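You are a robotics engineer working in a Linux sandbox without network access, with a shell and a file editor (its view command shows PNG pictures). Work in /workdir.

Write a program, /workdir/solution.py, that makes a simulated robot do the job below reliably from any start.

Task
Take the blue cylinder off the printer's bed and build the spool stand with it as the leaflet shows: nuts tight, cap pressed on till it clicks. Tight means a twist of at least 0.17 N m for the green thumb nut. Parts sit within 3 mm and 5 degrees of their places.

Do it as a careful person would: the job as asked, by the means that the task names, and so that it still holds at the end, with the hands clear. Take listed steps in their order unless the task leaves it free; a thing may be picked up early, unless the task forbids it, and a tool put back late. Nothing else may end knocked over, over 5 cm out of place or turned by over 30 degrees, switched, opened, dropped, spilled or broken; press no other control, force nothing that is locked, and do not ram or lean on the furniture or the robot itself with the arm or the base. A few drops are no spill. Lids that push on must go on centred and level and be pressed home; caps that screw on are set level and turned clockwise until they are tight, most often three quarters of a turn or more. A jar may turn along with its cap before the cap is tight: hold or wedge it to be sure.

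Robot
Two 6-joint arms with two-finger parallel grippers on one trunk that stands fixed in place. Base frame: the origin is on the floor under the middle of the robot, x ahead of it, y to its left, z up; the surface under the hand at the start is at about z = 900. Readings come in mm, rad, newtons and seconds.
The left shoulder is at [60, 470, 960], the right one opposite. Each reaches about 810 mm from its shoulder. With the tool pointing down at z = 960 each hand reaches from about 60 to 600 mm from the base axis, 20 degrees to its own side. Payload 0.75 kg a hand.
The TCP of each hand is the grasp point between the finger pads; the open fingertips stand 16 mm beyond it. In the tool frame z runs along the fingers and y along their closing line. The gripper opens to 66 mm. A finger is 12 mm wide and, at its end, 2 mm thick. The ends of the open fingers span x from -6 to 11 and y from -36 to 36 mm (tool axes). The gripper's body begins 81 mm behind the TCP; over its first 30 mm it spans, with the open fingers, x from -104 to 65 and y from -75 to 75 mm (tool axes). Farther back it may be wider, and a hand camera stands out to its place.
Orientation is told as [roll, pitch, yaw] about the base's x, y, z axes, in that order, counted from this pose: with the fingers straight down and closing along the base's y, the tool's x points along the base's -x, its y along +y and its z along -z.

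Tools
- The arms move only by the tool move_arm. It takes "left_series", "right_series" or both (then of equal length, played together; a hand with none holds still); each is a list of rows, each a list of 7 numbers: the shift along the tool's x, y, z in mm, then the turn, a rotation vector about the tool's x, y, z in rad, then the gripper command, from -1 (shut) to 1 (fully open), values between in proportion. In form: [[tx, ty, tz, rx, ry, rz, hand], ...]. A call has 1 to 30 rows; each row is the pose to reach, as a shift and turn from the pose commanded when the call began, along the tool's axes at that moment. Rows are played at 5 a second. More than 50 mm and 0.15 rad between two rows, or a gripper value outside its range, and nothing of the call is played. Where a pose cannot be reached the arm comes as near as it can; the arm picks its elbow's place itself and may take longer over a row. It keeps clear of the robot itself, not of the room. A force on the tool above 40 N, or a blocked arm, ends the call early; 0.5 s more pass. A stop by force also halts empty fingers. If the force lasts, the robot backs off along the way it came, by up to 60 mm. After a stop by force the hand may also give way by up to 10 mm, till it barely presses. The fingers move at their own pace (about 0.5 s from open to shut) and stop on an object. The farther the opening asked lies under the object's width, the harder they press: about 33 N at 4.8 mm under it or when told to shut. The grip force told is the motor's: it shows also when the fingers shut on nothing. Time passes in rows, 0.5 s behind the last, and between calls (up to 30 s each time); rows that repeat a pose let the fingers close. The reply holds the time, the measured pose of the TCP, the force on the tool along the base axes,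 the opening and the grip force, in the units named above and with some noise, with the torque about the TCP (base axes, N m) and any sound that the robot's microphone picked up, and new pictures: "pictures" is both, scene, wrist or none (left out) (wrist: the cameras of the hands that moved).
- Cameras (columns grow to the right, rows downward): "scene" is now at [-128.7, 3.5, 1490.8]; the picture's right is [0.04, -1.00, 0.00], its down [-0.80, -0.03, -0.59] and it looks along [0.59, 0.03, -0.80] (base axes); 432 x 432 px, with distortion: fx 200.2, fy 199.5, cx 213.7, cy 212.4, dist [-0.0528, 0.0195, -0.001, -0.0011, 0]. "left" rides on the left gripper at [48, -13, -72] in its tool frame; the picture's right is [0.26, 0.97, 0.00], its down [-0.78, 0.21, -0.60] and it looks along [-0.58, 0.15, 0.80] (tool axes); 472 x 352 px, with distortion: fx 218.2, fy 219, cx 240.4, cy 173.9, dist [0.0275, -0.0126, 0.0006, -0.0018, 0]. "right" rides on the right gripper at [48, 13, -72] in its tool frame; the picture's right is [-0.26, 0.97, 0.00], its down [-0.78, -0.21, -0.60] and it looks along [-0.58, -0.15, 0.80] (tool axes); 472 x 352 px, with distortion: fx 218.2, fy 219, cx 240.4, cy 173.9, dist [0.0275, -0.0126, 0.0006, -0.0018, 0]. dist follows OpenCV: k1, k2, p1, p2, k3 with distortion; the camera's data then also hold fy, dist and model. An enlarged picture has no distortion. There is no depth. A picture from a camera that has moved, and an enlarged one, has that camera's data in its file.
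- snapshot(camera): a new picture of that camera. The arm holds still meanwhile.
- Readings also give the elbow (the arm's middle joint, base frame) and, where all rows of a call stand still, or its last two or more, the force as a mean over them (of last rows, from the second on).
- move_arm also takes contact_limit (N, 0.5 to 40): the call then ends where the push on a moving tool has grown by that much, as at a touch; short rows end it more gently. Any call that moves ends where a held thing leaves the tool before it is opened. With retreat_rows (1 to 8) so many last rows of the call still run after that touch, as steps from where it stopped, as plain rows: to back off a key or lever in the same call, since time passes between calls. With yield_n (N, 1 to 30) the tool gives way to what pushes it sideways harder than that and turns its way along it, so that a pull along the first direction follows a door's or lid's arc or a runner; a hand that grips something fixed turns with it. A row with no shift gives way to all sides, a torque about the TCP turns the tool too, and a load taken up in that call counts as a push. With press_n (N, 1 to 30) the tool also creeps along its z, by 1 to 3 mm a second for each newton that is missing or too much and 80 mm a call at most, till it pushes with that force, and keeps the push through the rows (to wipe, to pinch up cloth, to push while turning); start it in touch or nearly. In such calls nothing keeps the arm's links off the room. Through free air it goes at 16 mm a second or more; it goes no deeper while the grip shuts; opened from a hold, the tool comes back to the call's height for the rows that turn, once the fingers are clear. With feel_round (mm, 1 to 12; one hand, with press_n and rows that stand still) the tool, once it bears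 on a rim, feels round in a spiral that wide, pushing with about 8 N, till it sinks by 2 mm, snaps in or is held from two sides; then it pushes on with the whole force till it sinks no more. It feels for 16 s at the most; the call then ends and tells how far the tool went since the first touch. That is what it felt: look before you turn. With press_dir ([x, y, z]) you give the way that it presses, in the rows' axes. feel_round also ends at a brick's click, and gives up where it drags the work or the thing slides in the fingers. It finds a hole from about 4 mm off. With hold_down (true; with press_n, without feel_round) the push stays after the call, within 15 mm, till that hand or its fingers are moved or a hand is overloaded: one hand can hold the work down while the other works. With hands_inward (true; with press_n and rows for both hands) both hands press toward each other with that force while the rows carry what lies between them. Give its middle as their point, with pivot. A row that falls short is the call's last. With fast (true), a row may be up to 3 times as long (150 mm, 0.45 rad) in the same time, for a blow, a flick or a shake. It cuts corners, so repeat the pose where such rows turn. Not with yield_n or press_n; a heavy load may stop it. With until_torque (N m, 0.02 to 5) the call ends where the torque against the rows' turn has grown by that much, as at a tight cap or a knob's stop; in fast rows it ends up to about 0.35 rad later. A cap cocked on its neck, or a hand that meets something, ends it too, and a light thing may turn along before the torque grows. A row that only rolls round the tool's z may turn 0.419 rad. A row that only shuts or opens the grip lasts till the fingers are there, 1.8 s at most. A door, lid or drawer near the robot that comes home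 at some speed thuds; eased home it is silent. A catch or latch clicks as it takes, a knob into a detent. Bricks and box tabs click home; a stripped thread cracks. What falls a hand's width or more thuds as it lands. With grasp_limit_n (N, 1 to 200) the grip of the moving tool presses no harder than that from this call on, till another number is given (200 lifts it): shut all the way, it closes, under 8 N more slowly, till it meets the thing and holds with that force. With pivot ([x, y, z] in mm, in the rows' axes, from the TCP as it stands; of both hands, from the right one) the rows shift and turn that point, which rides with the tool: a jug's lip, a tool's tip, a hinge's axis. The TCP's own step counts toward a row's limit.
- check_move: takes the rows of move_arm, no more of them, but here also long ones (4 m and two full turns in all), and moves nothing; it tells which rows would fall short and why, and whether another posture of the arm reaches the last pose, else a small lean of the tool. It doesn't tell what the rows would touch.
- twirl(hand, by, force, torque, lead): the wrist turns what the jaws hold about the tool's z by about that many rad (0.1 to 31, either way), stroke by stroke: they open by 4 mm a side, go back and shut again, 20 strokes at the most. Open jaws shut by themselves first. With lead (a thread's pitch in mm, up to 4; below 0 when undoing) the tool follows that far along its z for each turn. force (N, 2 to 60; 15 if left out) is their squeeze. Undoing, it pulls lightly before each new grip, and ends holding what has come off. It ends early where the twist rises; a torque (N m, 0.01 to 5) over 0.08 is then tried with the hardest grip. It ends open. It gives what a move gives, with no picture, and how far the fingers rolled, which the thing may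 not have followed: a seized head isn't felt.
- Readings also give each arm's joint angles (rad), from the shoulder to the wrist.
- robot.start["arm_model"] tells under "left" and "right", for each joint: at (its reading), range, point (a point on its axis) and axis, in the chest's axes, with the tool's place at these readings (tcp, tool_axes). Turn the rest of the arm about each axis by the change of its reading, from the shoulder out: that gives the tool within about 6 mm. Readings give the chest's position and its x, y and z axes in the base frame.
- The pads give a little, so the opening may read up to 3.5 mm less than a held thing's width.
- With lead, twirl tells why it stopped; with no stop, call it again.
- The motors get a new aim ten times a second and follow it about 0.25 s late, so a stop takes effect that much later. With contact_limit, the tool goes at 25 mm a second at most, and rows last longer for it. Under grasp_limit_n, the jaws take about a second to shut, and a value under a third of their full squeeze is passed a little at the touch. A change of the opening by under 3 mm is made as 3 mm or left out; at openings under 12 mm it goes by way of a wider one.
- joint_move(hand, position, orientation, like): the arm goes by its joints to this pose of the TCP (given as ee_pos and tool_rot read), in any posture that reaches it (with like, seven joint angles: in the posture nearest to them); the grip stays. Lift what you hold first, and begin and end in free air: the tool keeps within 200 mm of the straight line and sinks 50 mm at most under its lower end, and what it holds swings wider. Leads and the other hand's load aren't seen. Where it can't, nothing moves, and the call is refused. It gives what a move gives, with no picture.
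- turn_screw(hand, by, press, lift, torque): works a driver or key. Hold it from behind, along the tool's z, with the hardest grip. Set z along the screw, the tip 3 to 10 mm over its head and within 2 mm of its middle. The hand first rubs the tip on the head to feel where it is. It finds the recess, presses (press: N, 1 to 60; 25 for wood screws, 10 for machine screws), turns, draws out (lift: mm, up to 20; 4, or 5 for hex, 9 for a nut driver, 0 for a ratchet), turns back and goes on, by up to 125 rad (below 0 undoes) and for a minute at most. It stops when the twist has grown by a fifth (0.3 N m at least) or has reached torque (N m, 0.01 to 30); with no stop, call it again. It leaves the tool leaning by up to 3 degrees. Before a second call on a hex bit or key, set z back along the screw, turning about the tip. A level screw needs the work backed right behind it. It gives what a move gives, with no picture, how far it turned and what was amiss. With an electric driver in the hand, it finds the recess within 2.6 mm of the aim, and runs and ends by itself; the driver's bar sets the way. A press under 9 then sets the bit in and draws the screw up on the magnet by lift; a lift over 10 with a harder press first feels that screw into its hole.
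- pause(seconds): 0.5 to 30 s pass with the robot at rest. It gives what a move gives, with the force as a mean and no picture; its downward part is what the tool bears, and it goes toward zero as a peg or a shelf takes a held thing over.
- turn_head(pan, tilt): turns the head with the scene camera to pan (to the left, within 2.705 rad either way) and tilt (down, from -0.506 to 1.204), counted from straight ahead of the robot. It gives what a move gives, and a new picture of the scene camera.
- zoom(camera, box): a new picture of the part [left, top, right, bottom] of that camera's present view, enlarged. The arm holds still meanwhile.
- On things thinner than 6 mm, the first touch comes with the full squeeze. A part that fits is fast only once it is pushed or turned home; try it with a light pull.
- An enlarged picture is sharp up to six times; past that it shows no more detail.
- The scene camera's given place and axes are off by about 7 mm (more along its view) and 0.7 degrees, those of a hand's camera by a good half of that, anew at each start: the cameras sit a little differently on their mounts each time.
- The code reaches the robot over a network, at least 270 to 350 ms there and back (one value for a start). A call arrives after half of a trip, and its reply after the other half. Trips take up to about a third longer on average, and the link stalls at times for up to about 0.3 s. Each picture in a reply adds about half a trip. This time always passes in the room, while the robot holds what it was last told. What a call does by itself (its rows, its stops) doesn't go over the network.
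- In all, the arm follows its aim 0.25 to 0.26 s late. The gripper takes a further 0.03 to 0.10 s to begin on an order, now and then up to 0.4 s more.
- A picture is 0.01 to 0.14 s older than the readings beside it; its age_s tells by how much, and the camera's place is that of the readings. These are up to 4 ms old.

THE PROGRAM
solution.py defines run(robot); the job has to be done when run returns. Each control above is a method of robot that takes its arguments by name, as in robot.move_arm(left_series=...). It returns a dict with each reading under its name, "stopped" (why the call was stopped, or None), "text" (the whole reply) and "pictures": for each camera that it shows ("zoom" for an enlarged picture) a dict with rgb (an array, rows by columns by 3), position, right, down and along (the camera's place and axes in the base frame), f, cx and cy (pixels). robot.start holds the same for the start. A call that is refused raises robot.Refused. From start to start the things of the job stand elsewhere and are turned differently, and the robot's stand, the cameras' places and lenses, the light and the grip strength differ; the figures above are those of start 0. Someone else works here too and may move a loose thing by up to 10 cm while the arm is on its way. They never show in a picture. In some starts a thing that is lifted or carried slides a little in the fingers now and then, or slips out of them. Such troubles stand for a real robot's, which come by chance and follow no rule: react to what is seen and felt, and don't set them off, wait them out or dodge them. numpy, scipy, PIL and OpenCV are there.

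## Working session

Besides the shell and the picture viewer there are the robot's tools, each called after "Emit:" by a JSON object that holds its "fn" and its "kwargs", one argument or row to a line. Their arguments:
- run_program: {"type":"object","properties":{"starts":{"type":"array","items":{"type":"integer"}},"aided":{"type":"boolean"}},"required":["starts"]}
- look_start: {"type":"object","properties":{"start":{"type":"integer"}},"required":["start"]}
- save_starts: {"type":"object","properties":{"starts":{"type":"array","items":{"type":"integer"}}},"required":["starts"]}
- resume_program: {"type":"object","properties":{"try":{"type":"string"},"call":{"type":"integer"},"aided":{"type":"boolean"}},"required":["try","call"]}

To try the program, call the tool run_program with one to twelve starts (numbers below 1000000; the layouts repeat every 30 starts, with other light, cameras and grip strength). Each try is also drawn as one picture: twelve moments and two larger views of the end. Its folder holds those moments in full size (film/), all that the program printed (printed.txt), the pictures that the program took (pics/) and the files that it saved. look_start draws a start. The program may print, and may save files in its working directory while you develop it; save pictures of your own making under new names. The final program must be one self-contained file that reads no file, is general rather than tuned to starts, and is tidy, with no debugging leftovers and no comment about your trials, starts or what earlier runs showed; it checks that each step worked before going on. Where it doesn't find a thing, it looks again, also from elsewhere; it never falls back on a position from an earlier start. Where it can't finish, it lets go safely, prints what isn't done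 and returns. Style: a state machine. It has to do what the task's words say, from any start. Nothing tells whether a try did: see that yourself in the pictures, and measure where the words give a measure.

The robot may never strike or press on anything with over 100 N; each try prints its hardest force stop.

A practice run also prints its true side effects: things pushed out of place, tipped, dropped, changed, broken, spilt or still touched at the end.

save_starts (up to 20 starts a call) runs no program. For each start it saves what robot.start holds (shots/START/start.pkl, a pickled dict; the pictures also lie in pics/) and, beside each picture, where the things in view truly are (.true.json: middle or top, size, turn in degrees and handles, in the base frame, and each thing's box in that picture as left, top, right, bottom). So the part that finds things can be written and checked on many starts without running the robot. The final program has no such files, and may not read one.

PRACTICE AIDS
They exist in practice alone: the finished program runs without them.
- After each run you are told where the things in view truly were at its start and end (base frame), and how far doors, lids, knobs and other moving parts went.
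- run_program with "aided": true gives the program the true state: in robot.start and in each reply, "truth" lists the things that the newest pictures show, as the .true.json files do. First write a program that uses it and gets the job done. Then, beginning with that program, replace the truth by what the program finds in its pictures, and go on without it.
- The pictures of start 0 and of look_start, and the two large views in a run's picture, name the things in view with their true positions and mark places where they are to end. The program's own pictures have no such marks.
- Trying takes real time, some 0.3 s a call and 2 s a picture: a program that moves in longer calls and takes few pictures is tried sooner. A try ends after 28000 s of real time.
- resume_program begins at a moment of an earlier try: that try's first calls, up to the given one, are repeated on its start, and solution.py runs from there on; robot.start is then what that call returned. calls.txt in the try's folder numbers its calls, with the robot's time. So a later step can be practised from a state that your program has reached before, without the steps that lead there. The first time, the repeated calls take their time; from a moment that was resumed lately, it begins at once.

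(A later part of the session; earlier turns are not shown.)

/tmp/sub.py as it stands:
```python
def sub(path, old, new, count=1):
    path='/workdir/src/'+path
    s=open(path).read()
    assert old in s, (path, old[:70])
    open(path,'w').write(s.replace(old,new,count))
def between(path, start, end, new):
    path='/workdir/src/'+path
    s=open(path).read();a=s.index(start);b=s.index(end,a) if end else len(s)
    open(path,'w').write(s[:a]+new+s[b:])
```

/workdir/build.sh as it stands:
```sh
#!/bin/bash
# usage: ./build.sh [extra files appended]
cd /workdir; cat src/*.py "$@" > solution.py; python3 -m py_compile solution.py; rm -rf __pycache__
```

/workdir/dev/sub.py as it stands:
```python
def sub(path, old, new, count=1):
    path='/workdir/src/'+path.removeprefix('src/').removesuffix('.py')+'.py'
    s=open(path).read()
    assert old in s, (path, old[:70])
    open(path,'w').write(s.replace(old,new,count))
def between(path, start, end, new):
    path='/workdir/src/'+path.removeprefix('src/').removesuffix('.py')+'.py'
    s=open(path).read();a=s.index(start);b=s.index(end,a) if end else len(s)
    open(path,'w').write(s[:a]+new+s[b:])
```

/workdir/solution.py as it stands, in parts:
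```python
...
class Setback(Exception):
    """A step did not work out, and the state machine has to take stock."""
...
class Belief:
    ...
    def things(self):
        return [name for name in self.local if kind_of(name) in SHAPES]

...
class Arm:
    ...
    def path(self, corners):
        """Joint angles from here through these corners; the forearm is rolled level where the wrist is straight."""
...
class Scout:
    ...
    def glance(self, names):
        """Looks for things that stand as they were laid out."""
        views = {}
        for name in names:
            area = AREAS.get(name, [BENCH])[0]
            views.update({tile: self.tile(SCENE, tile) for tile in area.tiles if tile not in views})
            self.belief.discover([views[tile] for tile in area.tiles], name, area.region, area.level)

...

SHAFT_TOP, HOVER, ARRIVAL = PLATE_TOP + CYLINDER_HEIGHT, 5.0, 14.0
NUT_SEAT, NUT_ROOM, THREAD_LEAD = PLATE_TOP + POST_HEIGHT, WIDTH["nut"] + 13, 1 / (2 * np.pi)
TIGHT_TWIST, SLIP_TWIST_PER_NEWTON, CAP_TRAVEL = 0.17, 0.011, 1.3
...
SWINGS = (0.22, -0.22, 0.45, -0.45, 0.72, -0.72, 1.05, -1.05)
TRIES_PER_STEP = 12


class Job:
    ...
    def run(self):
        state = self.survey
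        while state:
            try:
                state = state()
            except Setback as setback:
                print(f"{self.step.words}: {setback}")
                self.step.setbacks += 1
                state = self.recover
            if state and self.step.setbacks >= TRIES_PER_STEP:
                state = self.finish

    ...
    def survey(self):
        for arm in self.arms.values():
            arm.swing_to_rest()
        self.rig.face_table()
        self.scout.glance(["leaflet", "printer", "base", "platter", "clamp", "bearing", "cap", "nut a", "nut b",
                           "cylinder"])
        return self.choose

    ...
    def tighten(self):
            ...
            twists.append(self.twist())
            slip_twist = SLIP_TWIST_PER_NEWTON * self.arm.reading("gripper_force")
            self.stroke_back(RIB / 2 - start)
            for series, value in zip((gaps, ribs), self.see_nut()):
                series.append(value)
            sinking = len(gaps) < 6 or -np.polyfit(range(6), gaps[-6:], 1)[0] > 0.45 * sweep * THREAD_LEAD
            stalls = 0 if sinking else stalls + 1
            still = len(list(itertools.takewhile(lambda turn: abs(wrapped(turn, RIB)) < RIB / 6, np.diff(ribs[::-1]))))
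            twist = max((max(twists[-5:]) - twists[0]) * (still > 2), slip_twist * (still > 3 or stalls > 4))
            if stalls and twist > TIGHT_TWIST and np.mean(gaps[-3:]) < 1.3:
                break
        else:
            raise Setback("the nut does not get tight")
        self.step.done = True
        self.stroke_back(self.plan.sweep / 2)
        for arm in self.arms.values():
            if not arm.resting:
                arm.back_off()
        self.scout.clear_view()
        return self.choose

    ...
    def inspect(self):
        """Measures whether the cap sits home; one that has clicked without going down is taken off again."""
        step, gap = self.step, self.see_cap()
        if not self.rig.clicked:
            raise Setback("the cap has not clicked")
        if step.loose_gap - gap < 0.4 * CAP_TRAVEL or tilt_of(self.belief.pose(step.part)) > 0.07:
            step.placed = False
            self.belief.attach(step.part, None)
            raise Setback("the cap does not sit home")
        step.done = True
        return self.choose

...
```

```bash
cd /workdir && python3 - <<'E'
import sys;sys.path.insert(0,'dev')
from sub import *
sub('70_job','''            twist = max((max(twists[-5:]) - twists[0]) * (still > 2), slip_twist * (still > 3 or stalls > 4))
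            if stalls and twist > TIGHT_TWIST and np.mean(gaps[-3:]) < 1.3:
                break
        else:
            raise Setback("the nut does not get tight")
''','''            felt_twist = max(twists[-5:]) - twists[0]
            proven_twist = max(felt_twist * (still > 2), slip_twist * (still > 3 or stalls > 4))
            if stalls and proven_twist > TIGHT_TWIST and np.mean(gaps[-3:]) < 1.3:
                break
        else:
            raise Setback("the nut does not get tight")
        print(f"{self.step.words}: it turns no further, and the wrist felt {felt_twist:.2f} N m")
''')
sub('70_job','''            raise Setback("the cap does not sit home")
''','''            raise Setback("the cap does not sit home")
        print(f"{step.words}: it has clicked and gone down by {step.loose_gap - gap:.1f} mm")
''')
sub('70_job','''        self.scout.glance(["leaflet", "printer", "base", "platter", "clamp", "bearing", "cap", "nut a", "nut b",
                           "cylinder"])
''','''        for _ in range(2):
            self.scout.glance([name for name in THINGS if name not in self.belief.things()])
''')
sub('70_job','''SHAFT_TOP, HOVER, ARRIVAL =''','''THINGS = ("leaflet", "printer", "base", "platter", "clamp", "bearing", "cap", "nut a", "nut b", "cylinder")
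SHAFT_TOP, HOVER, ARRIVAL =''')
sub('70_job','''            except Setback as setback:
                print(f"{self.step.words}: {setback}")''','''            except TROUBLES as setback:
                print(f"{self.step.words}: {setback}")''')
sub('70_job','''            except Setback as setback:
                print(f"Clearing up''','''            except TROUBLES as setback:
                print(f"Clearing up''')
sub('70_job','''TRIES_PER_STEP = 12
''','''TRIES_PER_STEP = 12
TROUBLES = (Setback, LookupError, ValueError)
''')
E
./build.sh && python3 dev/lint.py; wc solution.py; awk 'length>120' solution.py | wc -l; rm -rf /tmp/src_028; cp -r src /tmp/src_028
```

```text
attr? self SIGHT_STEPS 487
 2008 11808 98384 solution.py
0
```

Emit:
{"fn": "run_program", "kwargs": {
  "starts": [100,101,102,103,104,105,106,107,108,109,110,111]
}}

```text
start 100: the program ran to its end; ended at 855 s after 369 calls; force stops 0; side effects: none; picture: runs/028_start100/film.png
truly, at the start (base frame, mm): spool stand base middle [440.0, 25.0, 931.0], turned -95.0 degrees; blue cylinder middle [772.0, -298.0, 1061.0], turned 114.0 degrees; cone clamp middle [473.0, -298.0, 925.0], turned 159.0 degrees; platter bearing middle [309.0, -189.0, 906.0], turned -107.0 degrees; spool platter middle [453.0, 217.0, 926.0], turned 169.0 degrees; green thumb nut middle [304.0, 186.0, 907.0], turned 53.0 degrees; green thumb nut middle [518.0, -106.0, 907.0], turned 62.0 degrees; end cap middle [297.0, 106.0, 910.0], turned 158.0 degrees; open glue pot middle [570.0, -15.0, 909.0], turned -90.0 degrees; foam glue dabber middle [615.0, -75.0, 925.0]; cable chain middle [705.0, -263.0, 1229.0], slid to 0.0 (shut 0.0, open 52.0); sanding block middle [605.0, 240.0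, 915.0], turned -32.0 degrees; sponge middle [635.0, 95.0, 916.0]; spool stand leaflet middle [373.0, 511.0, 1033.0], turned -92.0 degrees
truly, at the end (base frame, mm): spool stand base middle [439.0, 24.0, 931.0], turned -95.0 degrees; blue cylinder middle [439.0, 25.0, 982.0], turned 154.0 degrees; cone clamp middle [439.0, 25.0, 939.0], turned -95.0 degrees; platter bearing middle [439.0, 25.0, 970.0], turned -102.0 degrees; spool platter middle [439.0, 25.0, 1002.0], turned 110.0 degrees; green thumb nut middle [445.0, 86.0, 953.0], turned 19.0 degrees; green thumb nut middle [434.0, -37.0, 953.0], turned 33.0 degrees; end cap middle [439.0, 25.0, 1046.0], turned 166.0 degrees; support scrap middle [546.0, -679.0, 905.0], turned 30.0 degrees; memory stick middle [600.0, -708.0, 930.0], turned -90.0 degrees; memory stick middle [600.0, -742.0, 930.0], turned -90.0 degrees; stick rack middle [600.0, -725.0, 907.0], turned -90.0 degrees; printer purge button middle [669.0, -635.0, 1052.0], slid to -0.0 (shut 0.0, open 2.0); printer stop button middle [669.0, -635.0, 1024.0], slid to -0.0 (shut 0.0, open 2.0)
truly, parts that move: cable chain slides from 0 (shut) to 52 (open) mm: 0 at the start, 0 to 0 on the way, 0 at the end; printer bed out button slides from 0 (shut) to 2 (open) mm: -0 at the start, -0 to -0 on the way, -0 at the end; printer print button slides from 0 (shut) to 2 (open) mm: -0 at the start, -0 to -0 on the way, -0 at the end; printer home button slides from 0 (shut) to 2 (open) mm: -0 at the start, -0 to -0 on the way, -0 at the end; printer load button slides from 0 (shut) to 2 (open) mm: -0 at the start, -0 to -0 on the way, -0 at the end; printer purge button slides from 0 (shut) to 2 (open) mm: -0 at the start, -0 to -0 on the way, -0 at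 the end; printer stop button slides from 0 (shut) to 2 (open) mm: -0 at the start, -0 to -0 on the way, -0 at the end; printer heat button slides from 0 (shut) to 2 (open) mm: -0 at the start, -0 to -0 on the way, -0 at the end
first nut tight: it turns no further, and the wrist felt 0.32 N m
second nut tight: it turns no further, and the wrist felt 0.42 N m
cap pressed on: it has clicked and gone down by 2.0 mm
The spool stand is built.

start 101: the program ran to its end; ended at 863 s after 344 calls; force stops 0; side effects: st bearing on the floor; picture: runs/028_start101/film.png
truly, at the start (base frame, mm): spool stand base middle [415.0, 70.0, 931.0], turned -90.0 degrees; blue cylinder middle [766.0, -291.0, 1061.0], turned -100.0 degrees; cone clamp middle [531.0, -218.0, 925.0], turned 166.0 degrees; platter bearing middle [315.0, 249.0, 906.0], turned -174.0 degrees; spool platter middle [432.0, 269.0, 926.0], turned 66.0 degrees; green thumb nut middle [357.0, -118.0, 907.0], turned -63.0 degrees; green thumb nut middle [518.0, 112.0, 907.0], turned -30.0 degrees; end cap middle [510.0, 51.0, 910.0], turned 10.0 degrees; open glue pot middle [570.0, 35.0, 909.0], turned -90.0 degrees; foam glue dabber middle [615.0, -25.0, 925.0]; sponge middle [635.0, 145.0, 916.0]; sanding block middle [605.0, 290.0, 915.0], turned -32.0 degrees
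truly, at the end (base frame, mm): spool stand base middle [414.0, 69.0, 931.0], turned -90.0 degrees; blue cylinder middle [414.0, 69.0, 982.0], turned -62.0 degrees; cone clamp middle [414.0, 69.0, 939.0], turned -90.0 degrees; platter bearing middle [280.0, 267.0, 6.0], turned 101.0 degrees; spool platter middle [432.0, 269.0, 926.0], turned 66.0 degrees; green thumb nut middle [414.0, 131.0, 953.0], turned -78.0 degrees; green thumb nut middle [414.0, 7.0, 953.0], turned -26.0 degrees; end cap middle [510.0, 51.0, 910.0], turned 10.0 degrees; support scrap middle [546.0, -629.0, 905.0], turned 30.0 degrees; memory stick middle [600.0, -658.0, 930.0], turned -90.0 degrees; memory stick middle [600.0, -692.0, 930.0], turned -90.0 degrees; stick rack middle [600.0, -675.0, 907.0], turned -90.0 degrees; printer purge button middle [669.0, -585.0, 1052.0], slid to -0.0 (shut 0.0, open 2.0); printer stop button middle [669.0, -585.0, 1024.0], slid to -0.0 (shut 0.0, open 2.0); printer heat button middle [669.0, -553.0, 1052.0], slid to -0.0 (shut 0.0, open 2.0); printer bed out button middle [669.0, -553.0, 1024.0], slid to -0.0 (shut 0.0, open 2.0)
truly, parts that move: printer purge button slides from 0 (shut) to 2 (open) mm: -0 at the start, -0 to -0 on the way, -0 at the end; printer stop button slides from 0 (shut) to 2 (open) mm: -0 at the start, -0 to -0 on the way, -0 at the end; printer heat button slides from 0 (shut) to 2 (open) mm: -0 at the start, -0 to -0 on the way, -0 at the end; printer bed out button slides from 0 (shut) to 2 (open) mm: -0 at the start, -0 to -0 on the way, -0 at the end; printer print button slides from 0 (shut) to 2 (open) mm: -0 at the start, -0 to -0 on the way, -0 at the end; laptop lid turns from 0 (shut) to 135 (open) degrees: 123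 at the start, 123 to 123 on the way, 123 at the end; cable chain slides from 0 (shut) to 52 (open) mm: 0 at the start, 0 to 0 on the way, 0 at the end; print bed slides from 0 (shut) to 150 (open) mm: 150 at the start, 150 to 150 on the way, 150 at the end
first nut tight: it turns no further, and the wrist felt 0.42 N m
second nut tight: it turns no further, and the wrist felt 0.23 N m
bearing on the shaft: the left arm: stopped in row 8 (left hand): the held thing left the tool; the commanded pose is now the measured one
The bearing is nowhere to be seen.
Not done: bearing on the shaft, platter on the shaft, cap pressed on

start 102: the program ran to its end; ended at 973 s after 454 calls; force stops 0; side effects: none; picture: runs/028_start102/film.png
truly, at the start (base frame, mm): spool stand base middle [422.0, -20.0, 931.0], turned 1.0 degrees; blue cylinder middle [693.0, -290.0, 1061.0], turned 89.0 degrees; cone clamp middle [469.0, -285.0, 925.0], turned 10.0 degrees; platter bearing middle [362.0, -160.0, 906.0], turned -162.0 degrees; spool platter middle [444.0, 206.0, 926.0], turned 4.0 degrees; green thumb nut middle [414.0, 98.0, 907.0], turned 39.0 degrees; green thumb nut middle [349.0, -269.0, 907.0], turned -159.0 degrees; end cap middle [326.0, 88.0, 910.0], turned 55.0 degrees; open glue pot middle [570.0, -15.0, 909.0], turned -90.0 degrees; foam glue dabber middle [615.0, -75.0, 925.0]; sponge middle [635.0, 95.0, 916.0]; sanding block middle [605.0, 240.0, 915.0], turned -32.0 degrees; cable chain middle [705.0, -263.0, 1229.0], slid to 0.0 (shut 0.0, open 52.0)
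truly, at the end (base frame, mm): spool stand base middle [423.0, -19.0, 931.0], turned 1.0 degrees; blue cylinder middle [422.0, -19.0, 982.0], turned 89.0 degrees; cone clamp middle [422.0, -19.0, 939.0], turned 2.0 degrees; platter bearing middle [422.0, -19.0, 970.0], turned -156.0 degrees; spool platter middle [422.0, -20.0, 1002.0], turned -107.0 degrees; green thumb nut middle [361.0, -21.0, 953.0], turned -7.0 degrees; green thumb nut middle [484.0, -17.0, 953.0], turned -140.0 degrees; end cap middle [422.0, -19.0, 1046.0], turned 56.0 degrees; memory stick middle [600.0, -708.0, 930.0], turned -90.0 degrees; memory stick middle [600.0, -742.0, 930.0], turned -90.0 degrees; stick rack middle [600.0, -725.0, 907.0], turned -90.0 degrees
truly, parts that move: cable chain slides from 0 (shut) to 52 (open) mm: 0 at the start, 0 to 0 on the way, 0 at the end; printer purge button slides from 0 (shut) to 2 (open) mm: -0 at the start, -0 to -0 on the way, -0 at the end; printer heat button slides from 0 (shut) to 2 (open) mm: -0 at the start, -0 to -0 on the way, -0 at the end; printer stop button slides from 0 (shut) to 2 (open) mm: -0 at the start, -0 to -0 on the way, -0 at the end; printer bed out button slides from 0 (shut) to 2 (open) mm: -0 at the start, -0 to -0 on the way, -0 at the end; printer power switch turns from -12 (shut) to 12 (open) degrees: 12 at the start, 12 to 12 on the way, 12 at the end; printer home button slides from 0 (shut) to 2 (open) mm: -0 at the start, -0 to -0 on the way, -0 at the end; printer unload button slides from 0 (shut) to 2 (open) mm: -0 at the start, -0 to -0 on the way, -0 at the end
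first nut tight: it turns no further, and the wrist felt 0.32 N m
second nut tight: it turns no further, and the wrist felt 0.41 N m
cap pressed on: it has clicked and gone down by 0.8 mm
The spool stand is built.

start 103: the program ran to its end; ended at 826 s after 371 calls; force stops 0; side effects: none; picture: runs/028_start103/film.png
truly, at the start (base frame, mm): spool stand base middle [407.0, 44.0, 931.0], turned -90.0 degrees; blue cylinder middle [736.0, -276.0, 1061.0], turned -90.0 degrees; cone clamp middle [431.0, -235.0, 925.0], turned 161.0 degrees; platter bearing middle [290.0, -15.0, 906.0], turned -167.0 degrees; spool platter middle [417.0, 243.0, 926.0], turned -66.0 degrees; green thumb nut middle [506.0, 102.0, 907.0], turned 131.0 degrees; green thumb nut middle [405.0, -94.0, 907.0], turned -156.0 degrees; end cap middle [304.0, 158.0, 910.0], turned -56.0 degrees; open glue pot middle [570.0, 35.0, 909.0], turned -90.0 degrees; foam glue dabber middle [615.0, -25.0, 925.0]; sponge middle [635.0, 145.0, 916.0]; sanding block middle [605.0, 290.0, 915.0], turned -32.0 degrees
truly, at the end (base frame, mm): spool stand base middle [408.0, 44.0, 931.0], turned -89.0 degrees; blue cylinder middle [407.0, 44.0, 982.0], turned -48.0 degrees; cone clamp middle [408.0, 44.0, 939.0], turned -89.0 degrees; platter bearing middle [407.0, 44.0, 970.0], turned -154.0 degrees; spool platter middle [407.0, 44.0, 1002.0], turned -110.0 degrees; green thumb nut middle [407.0, 106.0, 953.0], turned 90.0 degrees; green thumb nut middle [409.0, -18.0, 953.0], turned -176.0 degrees; end cap middle [407.0, 44.0, 1046.0], turned -55.0 degrees; support scrap middle [546.0, -629.0, 905.0], turned 30.0 degrees; memory stick middle [600.0, -658.0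, 930.0], turned -90.0 degrees; memory stick middle [600.0, -692.0, 930.0], turned -90.0 degrees; stick rack middle [600.0, -675.0, 907.0], turned -90.0 degrees; printer purge button middle [669.0, -585.0, 1052.0], slid to -0.0 (shut 0.0, open 2.0); printer stop button middle [669.0, -585.0, 1024.0], slid to -0.0 (shut 0.0, open 2.0); printer heat button middle [669.0, -553.0, 1052.0], slid to -0.0 (shut 0.0, open 2.0); printer bed out button middle [669.0, -553.0, 1024.0], slid to -0.0 (shut 0.0, open 2.0)
truly, parts that move: printer purge button slides from 0 (shut) to 2 (open) mm: -0 at the start, -0 to -0 on the way, -0 at the end; printer stop button slides from 0 (shut) to 2 (open) mm: -0 at the start, -0 to -0 on the way, -0 at the end; printer heat button slides from 0 (shut) to 2 (open) mm: -0 at the start, -0 to -0 on the way, -0 at the end; printer bed out button slides from 0 (shut) to 2 (open) mm: -0 at the start, -0 to -0 on the way, -0 at the end; printer power switch turns from -12 (shut) to 12 (open) degrees: 12 at the start, 12 to 12 on the way, 12 at the end; printer print button slides from 0 (shut) to 2 (open) mm: -0 at the start, -0 to -0 on the way, -0 at the end; laptop lid turns from 0 (shut) to 135 (open) degrees: 123 at the start, 123 to 123 on the way, 123 at the end; printer load button slides from 0 (shut) to 2 (open) mm: -0 at the start, -0 to -0 on the way, -0 at the end
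first nut tight: the part is no longer where it was
first nut tight: it turns no further, and the wrist felt 0.25 N m
second nut tight: it turns no further, and the wrist felt 0.22 N m
cap pressed on: it has clicked and gone down by 1.6 mm
The spool stand is built.

start 104: the program ran to its end; ended at 893 s after 378 calls; force stops 0; side effects: none; picture: runs/028_start104/film.png
truly, at the start (base frame, mm): spool stand base middle [399.0, -38.0, 931.0], turned 102.0 degrees; blue cylinder middle [751.0, -327.0, 1061.0], turned 5.0 degrees; cone clamp middle [461.0, -333.0, 925.0], turned 12.0 degrees; platter bearing middle [401.0, -211.0, 906.0], turned -138.0 degrees; spool platter middle [423.0, 151.0, 926.0], turned 169.0 degrees; green thumb nut middle [293.0, -47.0, 907.0], turned 157.0 degrees; green thumb nut middle [477.0, -192.0, 907.0], turned 60.0 degrees; end cap middle [296.0, 152.0, 910.0], turned 87.0 degrees; open glue pot middle [570.0, -65.0, 909.0], turned -90.0 degrees; sponge middle [635.0, 45.0, 916.0]; sanding block middle [605.0, 190.0, 915.0], turned -32.0 degrees; foam glue dabber middle [615.0, -125.0, 925.0]; cable chain middle [705.0, -313.0, 1229.0], slid to 0.0 (shut 0.0, open 52.0)
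truly, at the end (base frame, mm): spool stand base middle [398.0, -40.0, 931.0], turned 102.0 degrees; blue cylinder middle [398.0, -40.0, 982.0], turned 46.0 degrees; cone clamp middle [398.0, -39.0, 939.0], turned 102.0 degrees; platter bearing middle [398.0, -40.0, 970.0], turned -116.0 degrees; spool platter middle [398.0, -40.0, 1002.0], turned 115.0 degrees; green thumb nut middle [412.0, -100.0, 953.0], turned 149.0 degrees; green thumb nut middle [385.0, 21.0, 953.0], turned -1.0 degrees; end cap middle [398.0, -40.0, 1046.0], turned 68.0 degrees; support scrap middle [546.0, -729.0, 905.0], turned 30.0 degrees; memory stick middle [600.0, -758.0, 930.0], turned -90.0 degrees; memory stick middle [600.0, -792.0, 930.0], turned -90.0 degrees; printer heat button middle [669.0, -653.0, 1052.0], slid to -0.0 (shut 0.0, open 2.0); printer purge button middle [669.0, -685.0, 1052.0], slid to -0.0 (shut 0.0, open 2.0); printer print button middle [669.0, -621.0, 1052.0], slid to -0.0 (shut 0.0, open 2.0); stick rack middle [600.0, -775.0, 907.0], turned -90.0 degrees; printer bed out button middle [669.0, -653.0, 1024.0], slid to -0.0 (shut 0.0, open 2.0)
truly, parts that move: cable chain slides from 0 (shut) to 52 (open) mm: 0 at the start, 0 to 0 on the way, 0 at the end; printer heat button slides from 0 (shut) to 2 (open) mm: -0 at the start, -0 to -0 on the way, -0 at the end; printer bed out button slides from 0 (shut) to 2 (open) mm: -0 at the start, -0 to -0 on the way, -0 at the end; printer stop button slides from 0 (shut) to 2 (open) mm: -0 at the start, -0 to -0 on the way, -0 at the end; printer home button slides from 0 (shut) to 2 (open) mm: -0 at the start, -0 to -0 on the way, -0 at the end; printer purge button slides from 0 (shut) to 2 (open) mm: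 -0 at the start, -0 to -0 on the way, -0 at the end; printer print button slides from 0 (shut) to 2 (open) mm: -0 at the start, -0 to -0 on the way, -0 at the end; laptop lid turns from 0 (shut) to 135 (open) degrees: 123 at the start, 123 to 123 on the way, 123 at the end
first nut tight: the part is no longer where it was
first nut tight: it turns no further, and the wrist felt 0.32 N m
second nut tight: it turns no further, and the wrist felt 0.38 N m
cap pressed on: it has clicked and gone down by 0.6 mm
The spool stand is built.

start 105: the program ran to its end; ended at 857 s after 370 calls; force stops 0; side effects: none; picture: runs/028_start105/film.png
truly, at the start (base frame, mm): spool stand base middle [427.0, -41.0, 931.0], turned -89.0 degrees; blue cylinder middle [792.0, -305.0, 1062.0], turned 166.0 degrees; cone clamp middle [485.0, -267.0, 925.0], turned 35.0 degrees; platter bearing middle [356.0, -199.0, 906.0], turned -17.0 degrees; spool platter middle [460.0, 163.0, 926.0], turned -89.0 degrees; green thumb nut middle [338.0, -265.0, 907.0], turned 121.0 degrees; green thumb nut middle [535.0, 50.0, 907.0], turned -82.0 degrees; end cap middle [301.0, 70.0, 910.0], turned -10.0 degrees; open glue pot middle [570.0, -65.0, 909.0], turned -90.0 degrees; foam glue dabber middle [615.0, -125.0, 925.0]; sanding block middle [605.0, 190.0, 915.0], turned -32.0 degrees; spool stand leaflet middle [424.0, 444.0, 1033.0], turned -89.0 degrees; sponge middle [635.0, 45.0, 916.0]; cable chain middle [705.0, -313.0, 1229.0], slid to 0.0 (shut 0.0, open 52.0)
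truly, at the end (base frame, mm): spool stand base middle [427.0, -42.0, 931.0], turned -88.0 degrees; blue cylinder middle [427.0, -42.0, 982.0], turned -156.0 degrees; cone clamp middle [427.0, -42.0, 939.0], turned 91.0 degrees; platter bearing middle [427.0, -42.0, 970.0], turned -10.0 degrees; spool platter middle [427.0, -43.0, 1002.0], turned 168.0 degrees; green thumb nut middle [429.0, -104.0, 953.0], turned 94.0 degrees; green thumb nut middle [426.0, 20.0, 953.0], turned -142.0 degrees; end cap middle [427.0, -42.0, 1046.0], turned -26.0 degrees; support scrap middle [546.0, -729.0, 905.0], turned 30.0 degrees; memory stick middle [600.0, -758.0, 930.0], turned -90.0 degrees; memory stick middle [600.0, -792.0, 930.0], turned -90.0 degrees; printer heat button middle [669.0, -653.0, 1052.0], slid to -0.0 (shut 0.0, open 2.0); printer purge button middle [669.0, -685.0, 1052.0], slid to -0.0 (shut 0.0, open 2.0); stick rack middle [600.0, -775.0, 907.0], turned -90.0 degrees; printer print button middle [669.0, -621.0, 1052.0], slid to -0.0 (shut 0.0, open 2.0); printer bed out button middle [669.0, -653.0, 1024.0], slid to -0.0 (shut 0.0, open 2.0)
truly, parts that move: cable chain slides from 0 (shut) to 52 (open) mm: 0 at the start, 0 to 0 on the way, 0 at the end; printer purge button slides from 0 (shut) to 2 (open) mm: -0 at the start, -0 to -0 on the way, -0 at the end; printer stop button slides from 0 (shut) to 2 (open) mm: -0 at the start, -0 to -0 on the way, -0 at the end; printer heat button slides from 0 (shut) to 2 (open) mm: -0 at the start, -0 to -0 on the way, -0 at the end; printer print button slides from 0 (shut) to 2 (open) mm: -0 at the start, -0 to -0 on the way, -0 at the end; printer bed out button slides from 0 (shut) to 2 (open)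 mm: -0 at the start, -0 to -0 on the way, -0 at the end; laptop lid turns from 0 (shut) to 135 (open) degrees: 123 at the start, 123 to 123 on the way, 123 at the end; print bed slides from 0 (shut) to 150 (open) mm: 150 at the start, 150 to 150 on the way, 150 at the end
first nut tight: it turns no further, and the wrist felt 0.33 N m
second nut tight: it turns no further, and the wrist felt 0.30 N m
cap pressed on: it has clicked and gone down by 1.3 mm
The spool stand is built.

start 106: the program ran to its end; ended at 823 s after 378 calls; force stops 0; side effects: none; picture: runs/028_start106/film.png
truly, at the start (base frame, mm): spool stand base middle [368.0, -139.0, 931.0], turned -91.0 degrees; blue cylinder middle [745.0, -480.0, 1061.0], turned -106.0 degrees; cone clamp middle [481.0, -451.0, 925.0], turned -64.0 degrees; platter bearing middle [466.0, -291.0, 906.0], turned 77.0 degrees; spool platter middle [349.0, 77.0, 926.0], turned 156.0 degrees; green thumb nut middle [480.0, -142.0, 907.0], turned 99.0 degrees; green thumb nut middle [327.0, -340.0, 907.0], turned -114.0 degrees; end cap middle [491.0, 6.0, 910.0], turned 81.0 degrees; spool stand leaflet middle [400.0, 370.0, 1033.0], turned -90.0 degrees; foam glue dabber middle [615.0, -225.0, 925.0]; open glue pot middle [570.0, -165.0, 909.0], turned -90.0 degrees; printed base plate middle [630.0, 250.0, 909.0], turned -86.0 degrees; cable chain middle [705.0, -413.0, 1229.0], slid to 0.0 (shut 0.0, open 52.0)
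truly, at the end (base frame, mm): spool stand base middle [368.0, -140.0, 931.0], turned -90.0 degrees; blue cylinder middle [368.0, -140.0, 982.0], turned 35.0 degrees; cone clamp middle [368.0, -140.0, 939.0], turned -91.0 degrees; spool platter middle [368.0, -140.0, 1002.0], turned 146.0 degrees; green thumb nut middle [368.0, -78.0, 953.0], turned -50.0 degrees; green thumb nut middle [367.0, -202.0, 953.0], turned -131.0 degrees; end cap middle [368.0, -140.0, 1046.0], turned 79.0 degrees; support scrap middle [546.0, -829.0, 905.0], turned 30.0 degrees; printer print button middle [669.0, -721.0, 1052.0], slid to -0.0 (shut 0.0, open 2.0); printer home button middle [669.0, -721.0, 1024.0], slid to -0.0 (shut 0.0, open 2.0); printer heat button middle [669.0, -753.0, 1052.0], slid to -0.0 (shut 0.0, open 2.0); printer bed out button middle [669.0, -753.0, 1024.0], slid to -0.0 (shut 0.0, open 2.0); printer unload button middle [669.0, -721.0, 997.0], slid to -0.0 (shut 0.0, open 2.0); printer purge button middle [669.0, -785.0, 1052.0], slid to -0.0 (shut 0.0, open 2.0); printer load button middle [669.0, -753.0, 997.0], slid to -0.0 (shut 0.0, open 2.0); memory stick middle [600.0, -858.0, 930.0], turned -90.0 degrees
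truly, parts that move: cable chain slides from 0 (shut) to 52 (open) mm: 0 at the start, 0 to 0 on the way, 0 at the end; printer purge button slides from 0 (shut) to 2 (open) mm: -0 at the start, -0 to -0 on the way, -0 at the end; printer stop button slides from 0 (shut) to 2 (open) mm: -0 at the start, -0 to -0 on the way, -0 at the end; printer print button slides from 0 (shut) to 2 (open) mm: -0 at the start, -0 to -0 on the way, -0 at the end; printer home button slides from 0 (shut) to 2 (open) mm: -0 at the start, -0 to -0 on the way, -0 at the end; printer heat button slides from 0 (shut) to 2 (open) mm: -0 at the start, -0 to -0 on the way, -0 at the end; printer bed out button slides from 0 (shut) to 2 (open) mm: -0 at the start, -0 to -0 on the way, -0 at the end; printer unload button slides from 0 (shut) to 2 (open) mm: -0 at the start, -0 to -0 on the way, -0 at the end
first nut tight: it turns no further, and the wrist felt 0.29 N m
second nut tight: it turns no further, and the wrist felt 0.32 N m
cap pressed on: it has clicked and gone down by 1.3 mm
The spool stand is built.

start 107: the program ran to its end; ended at 924 s after 406 calls; force stops 0; side effects: none; picture: runs/028_start107/film.png
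truly, at the start (base frame, mm): spool stand base middle [510.0, 60.0, 931.0], turned -85.0 degrees; blue cylinder middle [800.0, -272.0, 1061.0], turned -96.0 degrees; cone clamp middle [550.0, -217.0, 925.0], turned -18.0 degrees; platter bearing middle [361.0, 28.0, 906.0], turned -118.0 degrees; spool platter middle [502.0, 248.0, 926.0], turned -80.0 degrees; green thumb nut middle [342.0, -133.0, 907.0], turned -52.0 degrees; green thumb nut middle [382.0, 180.0, 907.0], turned -115.0 degrees; end cap middle [395.0, 294.0, 910.0], turned 105.0 degrees; open glue pot middle [620.0, 35.0, 909.0], turned -90.0 degrees; sanding block middle [655.0, 290.0, 915.0], turned -32.0 degrees; spool stand leaflet middle [440.0, 556.0, 1033.0], turned -83.0 degrees; sponge middle [685.0, 145.0, 916.0]; foam glue dabber middle [665.0, -25.0, 925.0]
truly, at the end (base frame, mm): spool stand base middle [509.0, 59.0, 931.0], turned -85.0 degrees; blue cylinder middle [509.0, 58.0, 982.0], turned -54.0 degrees; cone clamp middle [509.0, 58.0, 939.0], turned 95.0 degrees; platter bearing middle [509.0, 58.0, 970.0], turned -97.0 degrees; spool platter middle [509.0, 58.0, 1002.0], turned -136.0 degrees; green thumb nut middle [515.0, -3.0, 953.0], turned -95.0 degrees; green thumb nut middle [504.0, 120.0, 953.0], turned -145.0 degrees; end cap middle [509.0, 58.0, 1046.0], turned -18.0 degrees; support scrap middle [596.0, -629.0, 905.0], turned 30.0 degrees; memory stick middle [650.0, -658.0, 930.0], turned -90.0 degrees; memory stick middle [650.0, -692.0, 930.0], turned -90.0 degrees; stick rack middle [650.0, -675.0, 907.0], turned -90.0 degrees
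truly, parts that move: laptop lid turns from 0 (shut) to 135 (open) degrees: 123 at the start, 123 to 123 on the way, 123 at the end; cable chain slides from 0 (shut) to 52 (open) mm: 0 at the start, 0 to 0 on the way, 0 at the end; print bed slides from 0 (shut) to 150 (open) mm: 150 at the start, 150 to 150 on the way, 150 at the end; printer gantry slides from 0 (shut) to 162 (open) mm: 0 at the start, 0 to 0 on the way, 0 at the end; printer print button slides from 0 (shut) to 2 (open) mm: -0 at the start, -0 to -0 on the way, -0 at the end; printer home button slides from 0 (shut) to 2 (open) mm: -0 at the start, -0 to -0 on the way, -0 at the end; print head slides from 0 (shut) to 100 (open) mm: 0 at the start, 0 to 0 on the way, 0 at the end; printer unload button slides from 0 (shut) to 2 (open) mm: -0 at the start, -0 to -0 on the way, -0 at the end
first nut tight: it turns no further, and the wrist felt 0.22 N m
second nut tight: it turns no further, and the wrist felt 0.39 N m
platter on the shaft: the left arm: stopped in row 6 (left hand): the held thing left the tool; the commanded pose is now the measured one
cap pressed on: it has clicked and gone down by 0.7 mm
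The spool stand is built.

start 108: the program ran to its end; ended at 869 s after 376 calls; force stops 0; side effects: none; picture: runs/028_start108/film.png
truly, at the start (base frame, mm): spool stand base middle [454.0, -40.0, 931.0], turned 77.0 degrees; blue cylinder middle [778.0, -358.0, 1061.0], turned -178.0 degrees; cone clamp middle [451.0, -320.0, 925.0], turned 156.0 degrees; platter bearing middle [367.0, -211.0, 906.0], turned -111.0 degrees; spool platter middle [466.0, 144.0, 926.0], turned 80.0 degrees; green thumb nut middle [334.0, 170.0, 907.0], turned -25.0 degrees; green thumb nut middle [341.0, 26.0, 907.0], turned -94.0 degrees; end cap middle [328.0, 111.0, 910.0], turned 177.0 degrees; open glue pot middle [570.0, -65.0, 909.0], turned -90.0 degrees; foam glue dabber middle [615.0, -125.0, 925.0]; sanding block middle [605.0, 190.0, 915.0], turned -32.0 degrees; spool stand leaflet middle [397.0, 448.0, 1033.0], turned -92.0 degrees; sponge middle [635.0, 45.0, 916.0]; cable chain middle [705.0, -313.0, 1229.0], slid to 0.0 (shut 0.0, open 52.0)
truly, at the end (base frame, mm): spool stand base middle [454.0, -40.0, 931.0], turned 77.0 degrees; blue cylinder middle [455.0, -41.0, 982.0], turned -157.0 degrees; cone clamp middle [455.0, -40.0, 939.0], turned -103.0 degrees; spool platter middle [454.0, -41.0, 1002.0], turned -19.0 degrees; green thumb nut middle [468.0, 20.0, 953.0], turned -89.0 degrees; green thumb nut middle [441.0, -101.0, 953.0], turned -146.0 degrees; end cap middle [455.0, -41.0, 1046.0], turned 159.0 degrees; support scrap middle [546.0, -729.0, 905.0], turned 30.0 degrees; memory stick middle [600.0, -758.0, 930.0], turned -90.0 degrees; memory stick middle [600.0, -792.0, 930.0], turned -90.0 degrees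; printer heat button middle [669.0, -653.0, 1052.0], slid to -0.0 (shut 0.0, open 2.0); printer purge button middle [669.0, -685.0, 1052.0], slid to -0.0 (shut 0.0, open 2.0); stick rack middle [600.0, -775.0, 907.0], turned -90.0 degrees; printer print button middle [669.0, -621.0, 1052.0], slid to -0.0 (shut 0.0, open 2.0); printer bed out button middle [669.0, -653.0, 1024.0], slid to -0.0 (shut 0.0, open 2.0); printer stop button middle [669.0, -685.0, 1024.0], slid to -0.0 (shut 0.0, open 2.0)
truly, parts that move: cable chain slides from 0 (shut) to 52 (open) mm: 0 at the start, 0 to 0 on the way, 0 at the end; printer purge button slides from 0 (shut) to 2 (open) mm: -0 at the start, -0 to -0 on the way, -0 at the end; printer print button slides from 0 (shut) to 2 (open) mm: -0 at the start, -0 to -0 on the way, -0 at the end; printer bed out button slides from 0 (shut) to 2 (open) mm: -0 at the start, -0 to -0 on the way, -0 at the end; printer stop button slides from 0 (shut) to 2 (open) mm: -0 at the start, -0 to -0 on the way, -0 at the end; printer home button slides from 0 (shut) to 2 (open) mm: -0 at the start, -0 to -0 on the way, -0 at the end; printer load button slides from 0 (shut) to 2 (open) mm: -0 at the start, -0 to -0 on the way, -0 at the end; printer heat button slides from 0 (shut) to 2 (open) mm: -0 at the start, -0 to -0 on the way, -0 at the end
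first nut tight: it turns no further, and the wrist felt 0.43 N m
second nut tight: it turns no further, and the wrist felt 0.26 N m
cap pressed on: it has clicked and gone down by 1.5 mm
The spool stand is built.

start 109: the program ran to its end; ended at 881 s after 381 calls; force stops 0; side effects: none; picture: runs/028_start109/film.png
truly, at the start (base frame, mm): spool stand base middle [422.0, 42.0, 931.0], turned 106.0 degrees; blue cylinder middle [756.0, -208.0, 1061.0], turned 3.0 degrees; cone clamp middle [531.0, -179.0, 925.0], turned 20.0 degrees; platter bearing middle [373.0, -184.0, 906.0], turned 142.0 degrees; spool platter middle [460.0, 215.0, 926.0], turned -83.0 degrees; green thumb nut middle [280.0, 214.0, 907.0], turned -5.0 degrees; green thumb nut middle [310.0, 109.0, 907.0], turned 136.0 degrees; end cap middle [295.0, -55.0, 910.0], turned 125.0 degrees; open glue pot middle [570.0, 35.0, 909.0], turned -90.0 degrees; foam glue dabber middle [615.0, -25.0, 925.0]; sponge middle [635.0, 145.0, 916.0]; sanding block middle [605.0, 290.0, 915.0], turned -32.0 degrees
truly, at the end (base frame, mm): spool stand base middle [423.0, 40.0, 931.0], turned 106.0 degrees; blue cylinder middle [423.0, 41.0, 982.0], turned 37.0 degrees; cone clamp middle [423.0, 41.0, 939.0], turned 106.0 degrees; platter bearing middle [423.0, 41.0, 970.0], turned 155.0 degrees; spool platter middle [423.0, 41.0, 1002.0], turned -101.0 degrees; green thumb nut middle [405.0, 100.0, 953.0], turned -35.0 degrees; green thumb nut middle [440.0, -19.0, 953.0], turned 109.0 degrees; end cap middle [423.0, 41.0, 1046.0], turned 141.0 degrees; memory stick middle [600.0, -658.0, 930.0], turned -90.0 degrees; memory stick middle [600.0, -692.0, 930.0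], turned -90.0 degrees; stick rack middle [600.0, -675.0, 907.0], turned -90.0 degrees
truly, parts that move: printer purge button slides from 0 (shut) to 2 (open) mm: -0 at the start, -0 to -0 on the way, -0 at the end; printer stop button slides from 0 (shut) to 2 (open) mm: -0 at the start, -0 to -0 on the way, -0 at the end; printer heat button slides from 0 (shut) to 2 (open) mm: -0 at the start, -0 to -0 on the way, -0 at the end; printer bed out button slides from 0 (shut) to 2 (open) mm: -0 at the start, -0 to -0 on the way, -0 at the end; printer print button slides from 0 (shut) to 2 (open) mm: -0 at the start, -0 to -0 on the way, -0 at the end; printer load button slides from 0 (shut) to 2 (open) mm: -0 at the start, -0 to -0 on the way, -0 at the end; printer home button slides from 0 (shut) to 2 (open) mm: -0 at the start, -0 to -0 on the way, -0 at the end; laptop lid turns from 0 (shut) to 135 (open) degrees: 123 at the start, 123 to 123 on the way, 123 at the end
first nut tight: it turns no further, and the wrist felt 0.40 N m
second nut tight: it turns no further, and the wrist felt 0.28 N m
cap pressed on: it has clicked and gone down by 1.2 mm
The spool stand is built.

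start 110: the program ran to its end; ended at 856 s after 372 calls; force stops 0; side effects: none; picture: runs/028_start110/film.png
truly, at the start (base frame, mm): spool stand base middle [397.0, 142.0, 931.0], turned -80.0 degrees; blue cylinder middle [757.0, -162.0, 1061.0], turned -104.0 degrees; cone clamp middle [519.0, -105.0, 925.0], turned -83.0 degrees; platter bearing middle [356.0, -24.0, 906.0], turned -90.0 degrees; spool platter middle [398.0, 350.0, 926.0], turned -95.0 degrees; green thumb nut middle [269.0, 51.0, 907.0], turned 108.0 degrees; green thumb nut middle [327.0, -94.0, 907.0], turned -109.0 degrees; end cap middle [298.0, 326.0, 910.0], turned -64.0 degrees; open glue pot middle [570.0, 135.0, 909.0], turned -90.0 degrees; foam glue dabber middle [615.0, 75.0, 925.0]; sponge middle [635.0, 245.0, 916.0]; sanding block middle [605.0, 390.0, 915.0], turned -32.0 degrees; cable chain middle [705.0, -113.0, 1229.0], slid to 0.0 (shut 0.0, open 52.0)
truly, at the end (base frame, mm): spool stand base middle [398.0, 141.0, 931.0], turned -79.0 degrees; blue cylinder middle [398.0, 141.0, 982.0], turned -77.0 degrees; cone clamp middle [398.0, 142.0, 939.0], turned -79.0 degrees; platter bearing middle [398.0, 141.0, 970.0], turned -81.0 degrees; spool platter middle [398.0, 141.0, 1002.0], turned -158.0 degrees; green thumb nut middle [386.0, 202.0, 953.0], turned 101.0 degrees; green thumb nut middle [410.0, 81.0, 953.0], turned -142.0 degrees; end cap middle [398.0, 141.0, 1046.0], turned -80.0 degrees; support scrap middle [546.0, -529.0, 905.0], turned 30.0 degrees; memory stick middle [600.0, -592.0, 930.0], turned -90.0 degrees; memory stick middle [600.0, -558.0, 930.0], turned -90.0 degrees; stick rack middle [600.0, -575.0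, 907.0], turned -90.0 degrees
truly, parts that move: cable chain slides from 0 (shut) to 52 (open) mm: 0 at the start, 0 to 0 on the way, 0 at the end; printer purge button slides from 0 (shut) to 2 (open) mm: -0 at the start, -0 to -0 on the way, -0 at the end; printer stop button slides from 0 (shut) to 2 (open) mm: -0 at the start, -0 to -0 on the way, -0 at the end; laptop lid turns from 0 (shut) to 135 (open) degrees: 123 at the start, 123 to 123 on the way, 123 at the end; print bed slides from 0 (shut) to 150 (open) mm: 150 at the start, 150 to 150 on the way, 150 at the end; printer gantry slides from 0 (shut) to 162 (open) mm: 0 at the start, 0 to 0 on the way, 0 at the end; printer home button slides from 0 (shut) to 2 (open) mm: -0 at the start, -0 to -0 on the way, -0 at the end; printer unload button slides from 0 (shut) to 2 (open) mm: -0 at the start, -0 to -0 on the way, -0 at the end
first nut tight: it turns no further, and the wrist felt 0.27 N m
second nut tight: it turns no further, and the wrist felt 0.42 N m
cap pressed on: it has clicked and gone down by 1.4 mm
The spool stand is built.

start 111: the program ran to its end; ended at 908 s after 391 calls; force stops 0; side effects: none; picture: runs/028_start111/film.png
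truly, at the start (base frame, mm): spool stand base middle [520.0, -11.0, 931.0], turned 87.0 degrees; blue cylinder middle [818.0, -310.0, 1061.0], turned -124.0 degrees; cone clamp middle [555.0, -331.0, 925.0], turned 96.0 degrees; platter bearing middle [378.0, -267.0, 906.0], turned 2.0 degrees; spool platter middle [505.0, 180.0, 926.0], turned -109.0 degrees; green thumb nut middle [385.0, -121.0, 907.0], turned -14.0 degrees; green thumb nut middle [346.0, 181.0, 907.0], turned -34.0 degrees; end cap middle [341.0, 10.0, 910.0], turned 92.0 degrees; spool stand leaflet middle [453.0, 495.0, 1033.0], turned -92.0 degrees; sanding block middle [655.0, 240.0, 915.0], turned -32.0 degrees; open glue pot middle [620.0, -15.0, 909.0], turned -90.0 degrees; sponge middle [685.0, 95.0, 916.0]; foam glue dabber middle [665.0, -75.0, 925.0]
truly, at the end (base frame, mm): spool stand base middle [518.0, -12.0, 931.0], turned 86.0 degrees; blue cylinder middle [518.0, -12.0, 982.0], turned -101.0 degrees; cone clamp middle [518.0, -12.0, 939.0], turned 86.0 degrees; spool platter middle [517.0, -12.0, 1002.0], turned 161.0 degrees; green thumb nut middle [514.0, -74.0, 953.0], turned -52.0 degrees; green thumb nut middle [522.0, 50.0, 953.0], turned -61.0 degrees; end cap middle [518.0, -12.0, 1046.0], turned 77.0 degrees; support scrap middle [596.0, -679.0, 905.0], turned 30.0 degrees; memory stick middle [650.0, -708.0, 930.0], turned -90.0 degrees; memory stick middle [650.0, -742.0, 930.0], turned -90.0 degrees; stick rack middle [650.0, -725.0, 907.0], turned -90.0 degrees
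truly, parts that move: laptop lid turns from 0 (shut) to 135 (open) degrees: 123 at the start, 123 to 123 on the way, 123 at the end; cable chain slides from 0 (shut) to 52 (open) mm: 0 at the start, 0 to 0 on the way, 0 at the end; print bed slides from 0 (shut) to 150 (open) mm: 150 at the start, 150 to 150 on the way, 150 at the end; printer gantry slides from 0 (shut) to 162 (open) mm: 0 at the start, 0 to 0 on the way, 0 at the end; print head slides from 0 (shut) to 100 (open) mm: 0 at the start, 0 to 0 on the way, 0 at the end; printer print button slides from 0 (shut) to 2 (open) mm: -0 at the start, -0 to -0 on the way, -0 at the end; printer home button slides from 0 (shut) to 2 (open) mm: -0 at the start, -0 to -0 on the way, -0 at the end; printer unload button slides from 0 (shut) to 2 (open) mm: -0 at the start, -0 to -0 on the way, -0 at the end
first nut tight: it turns no further, and the wrist felt 0.33 N m
second nut tight: it turns no further, and the wrist felt 0.26 N m
cap pressed on: it has clicked and gone down by 1.2 mm
The spool stand is built.
```

```bash
cd /workdir && cp solution.py /tmp/solution_028.py
sed -n 275,300p runs/028_start101/calls.txt | paste - - - -; grep -n -B22 -A28 "held thing left" runs/025_start41/trace.txt | cut -c1-170 | grep -v "NO q"
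```

```text
275 711.9 s move_arm	276 714.1 s move_arm	277 715.9 s move_arm	278 716.3 s zoom
279 721.3 s move_arm	280 722.8 s move_arm	281 724.9 s move_arm	282 730.1 s move_arm
283 731.2 s joint_move	284 732.7 s move_arm	285 733.8 s joint_move	286 734.2 s zoom
287 734.8 s zoom	288 735.5 s zoom	289 738.8 s zoom	290 739.5 s zoom
291 740.1 s zoom	292 740.7 s zoom	293 741.3 s zoom	294 741.9 s zoom
295 742.6 s zoom	296 743.3 s zoom	297 743.9 s zoom	298 744.5 s zoom
299 745.2 s zoom	300 745.7 s zoom		
507- 302  722.9   go l [ 404.1   84.3 1028.9] miss[-0.8 -1.5  2.7] dq[-3  0 -8  0  6  3] F[ 0  0 -6] Tz-0.02 o66.1
508- 302  722.9 STATE check bearing on the shaft  real1360
509- 304  722.9   see s base ok q0.90 s0.61 c21 e[-0.7 -3.8  0.6] tilt0/0
510- 304  722.9   see l base ok q0.89 s0.34 c23 e[-0.7 -3.8  0.5] tilt0/0
511- 304  722.9   see s clamp ok q0.82 s0.48 c17 e[-0.4 -3.7 -0.1] tilt0/0
512- 304  722.9   see l clamp ok q0.70 s0.25 c16 e[-0.5 -3.7 -0.1] tilt0/0
513- 304  722.9   see s nut a ok q0.90 s0.83 c18 e[-0.7 -4.   0.9] tilt3/0
514- 304  722.9   see l nut a ok q0.87 s0.56 c24 e[-0.6 -3.9  0.8] tilt3/0
515- 304  722.9   see s nut b ok q0.85 s0.83 c18 e[-1.  -3.9  0.6] tilt1/0
516- 304  722.9   see l nut b ok q0.82 s0.86 c41 e[-1.  -3.9  0.6] tilt1/0
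517- 304  722.9   see s cylinder ok q0.74 s0.47 c21 e[-0.2 -4.9  0.5] tilt0/0
518- 304  722.9   see l cylinder ok q0.77 s0.64 c30 e[-0.4 -4.7  0.4] tilt0/0
519- 304  722.9   see s bearing ok q0.82 s0.61 c21 e[-0.3 -3.6 -0.3] tilt0/0
520- 304  722.9   see l bearing ok q0.85 s0.71 c15 e[-0.4 -3.7 -0.2] tilt1/0
521- 304  722.9 STATE choose bearing on the shaft  real1364
522- 304  722.9 STATE take platter on the shaft left platter cost2.7 lean0.40 h42 hd10 sw0.00 real1364
523- 305  729.6   go l [ 406.4  258.4 1000.3] miss[ 1.7  0.5 -2. ] dq[ 6  6 -1 -3 -4  6] F[ 6 -6  1] Tz0.02 o66.1
524- 306  729.6   see l platter ok q0.94 s0.83 c15 e[ 1.7 -4.1 -0. ] tilt0/0
525- 307  732.0   go l [423.9 262.4 961.8] miss[-0.2 -1.2  1.5] dq[-1 -1 -5 -5  4  7] F[ 1 -2  4] Tz0.1 o66.1
526- 308  732.0   see l platter ok q0.92 s0.81 c13 e[ 1.7 -4.5 -0. ] tilt0/0
527- 309  733.8   go l [432.2 264.1 941.6] miss[-1.   0.7  1.1] dq[ 1 -6  3 -4  0  7] F[ 0 -1  4] Tz0.04 o66.1
528- 310  735.7   grip l 0 -> 48.4 32.5
529: 311  738.5    TEXT stopped in row 6 (left hand): the held thing left the tool
530: 311  738.5 SETBACK the left arm: stopped in row 6 (left hand): the held thing left the tool; the commanded pose is now the measured one
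531- 311  738.5 STATE recover platter on the shaft  real1387
532- 312  739.9   grip l 10.0 -> 9.9 0.1
533- 313  741.9   go l [ 412.8  260.3 1026. ] miss[-0.8  0.  -0.8] dq[ 0  3 -2 -3  7  3] F[ 1  0 -7] Tz-0.1 o9.9
534- 314  747.3   go l [ -74.1  176.9 1092.5] miss[ 3.7 -1.6  0.3] dq[17  0 -1 -6  2 12] F[-1 -4  1] Tz0.03 o9.9
535- 316  749.6   go r [ 264.5 -660.5 1116.7] miss[-0.2  0.1 -0.1] dq[ 0  1  0 -1  1  3] F[ 5 -4  6] Tz-0.03 o0.0
536- 317  750.6 STATE choose platter on the shaft  real1403
537- 317  750.6 STATE search platter on the shaft  real1403
538- 320  750.6   see s platter ok q0.96 s0.93 c29 e[ 2.7 -2.5 -2.4] tilt1/0
539- 321  750.6   see s platter ok q0.95 s0.93 c26 e[ 1.8 -3.1 -1.9] tilt1/0
540- 321  750.6 STATE choose platter on the shaft  real1414
541- 321  750.6 STATE take platter on the shaft left platter cost2.5 lean0.40 h42 hd8 sw0.00 real1415
542- 322  761.0   go l [ 400.1  260.7 1002.2] miss[-1.1 -0.7 -0.2] dq[-3  0  0 -1  3 -1] F[-1  0 -1] Tz0.02 o66.1
543- 323  761.0   see l platter ok q0.87 s0.84 c14 e[ 1.  -3.8  0.1] tilt1/0
544- 324  763.5   go l [418.2 262.5 962. ] miss[-2.  -1.1 -1.1] dq[-7 -2  7  5 -4 -7] F[ 2 -2  4] Tz0.1 o66.1
545- 325  763.5   see l platter ok q0.94 s0.83 c14 e[ 1.3 -4.   0.2] tilt1/0
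546- 326  765.4   go l [426.9 263.  941.9] miss[-2.3 -0.5 -0.7] dq[-5 -2  4  1  4 -4] F[ 1 -2  5] Tz0.08 o66.1
547- 327  766.6   go l [426.9 263.  941.9] miss[-0.4 -0.1 -1.8] dq[-1  4  1  2  1 -2] F[-7  5 -2] Tz0.04 o66.1
548- 328  768.5   grip l 0 -> 48.4 32.7
549- 329  770.3   go l [427.1 262.5 975.5] miss[0.3 0.2 0.3] dq[ 1  2 -4 -1  5  1] F[ 0  0 -7] Tz-0.06 o48.4
550- 330  770.3   see l platter ok q0.88 s0.68 c15 e[ 2.  -4.2 -0.5] tilt0/0
551- 330  770.3 STATE bring platter on the shaft  real1437
552- 331  778.2   go l [ 415.8   65.3 1109.4] miss[ 0.9 -0.3 -1.7] dq[ 1  7 -7  1  5  2] F[-10  13  -9] Tz-0.01 o48.4
553- 331  778.2 STATE fit platter on the shaft  real1452
554- 333  778.2   see l platter ok q0.79 s0.68 c17 e[-0.5 -3.9 -0.6] tilt0/0
555- 333  778.2   see s platter ok q0.95 s0.41 c21 e[-0.2 -4.5 -0.3] tilt1/0
557- 333  778.2   see s base ok q0.90 s0.61 c23 e[-0.7 -3.8  0.6] tilt0/0
```

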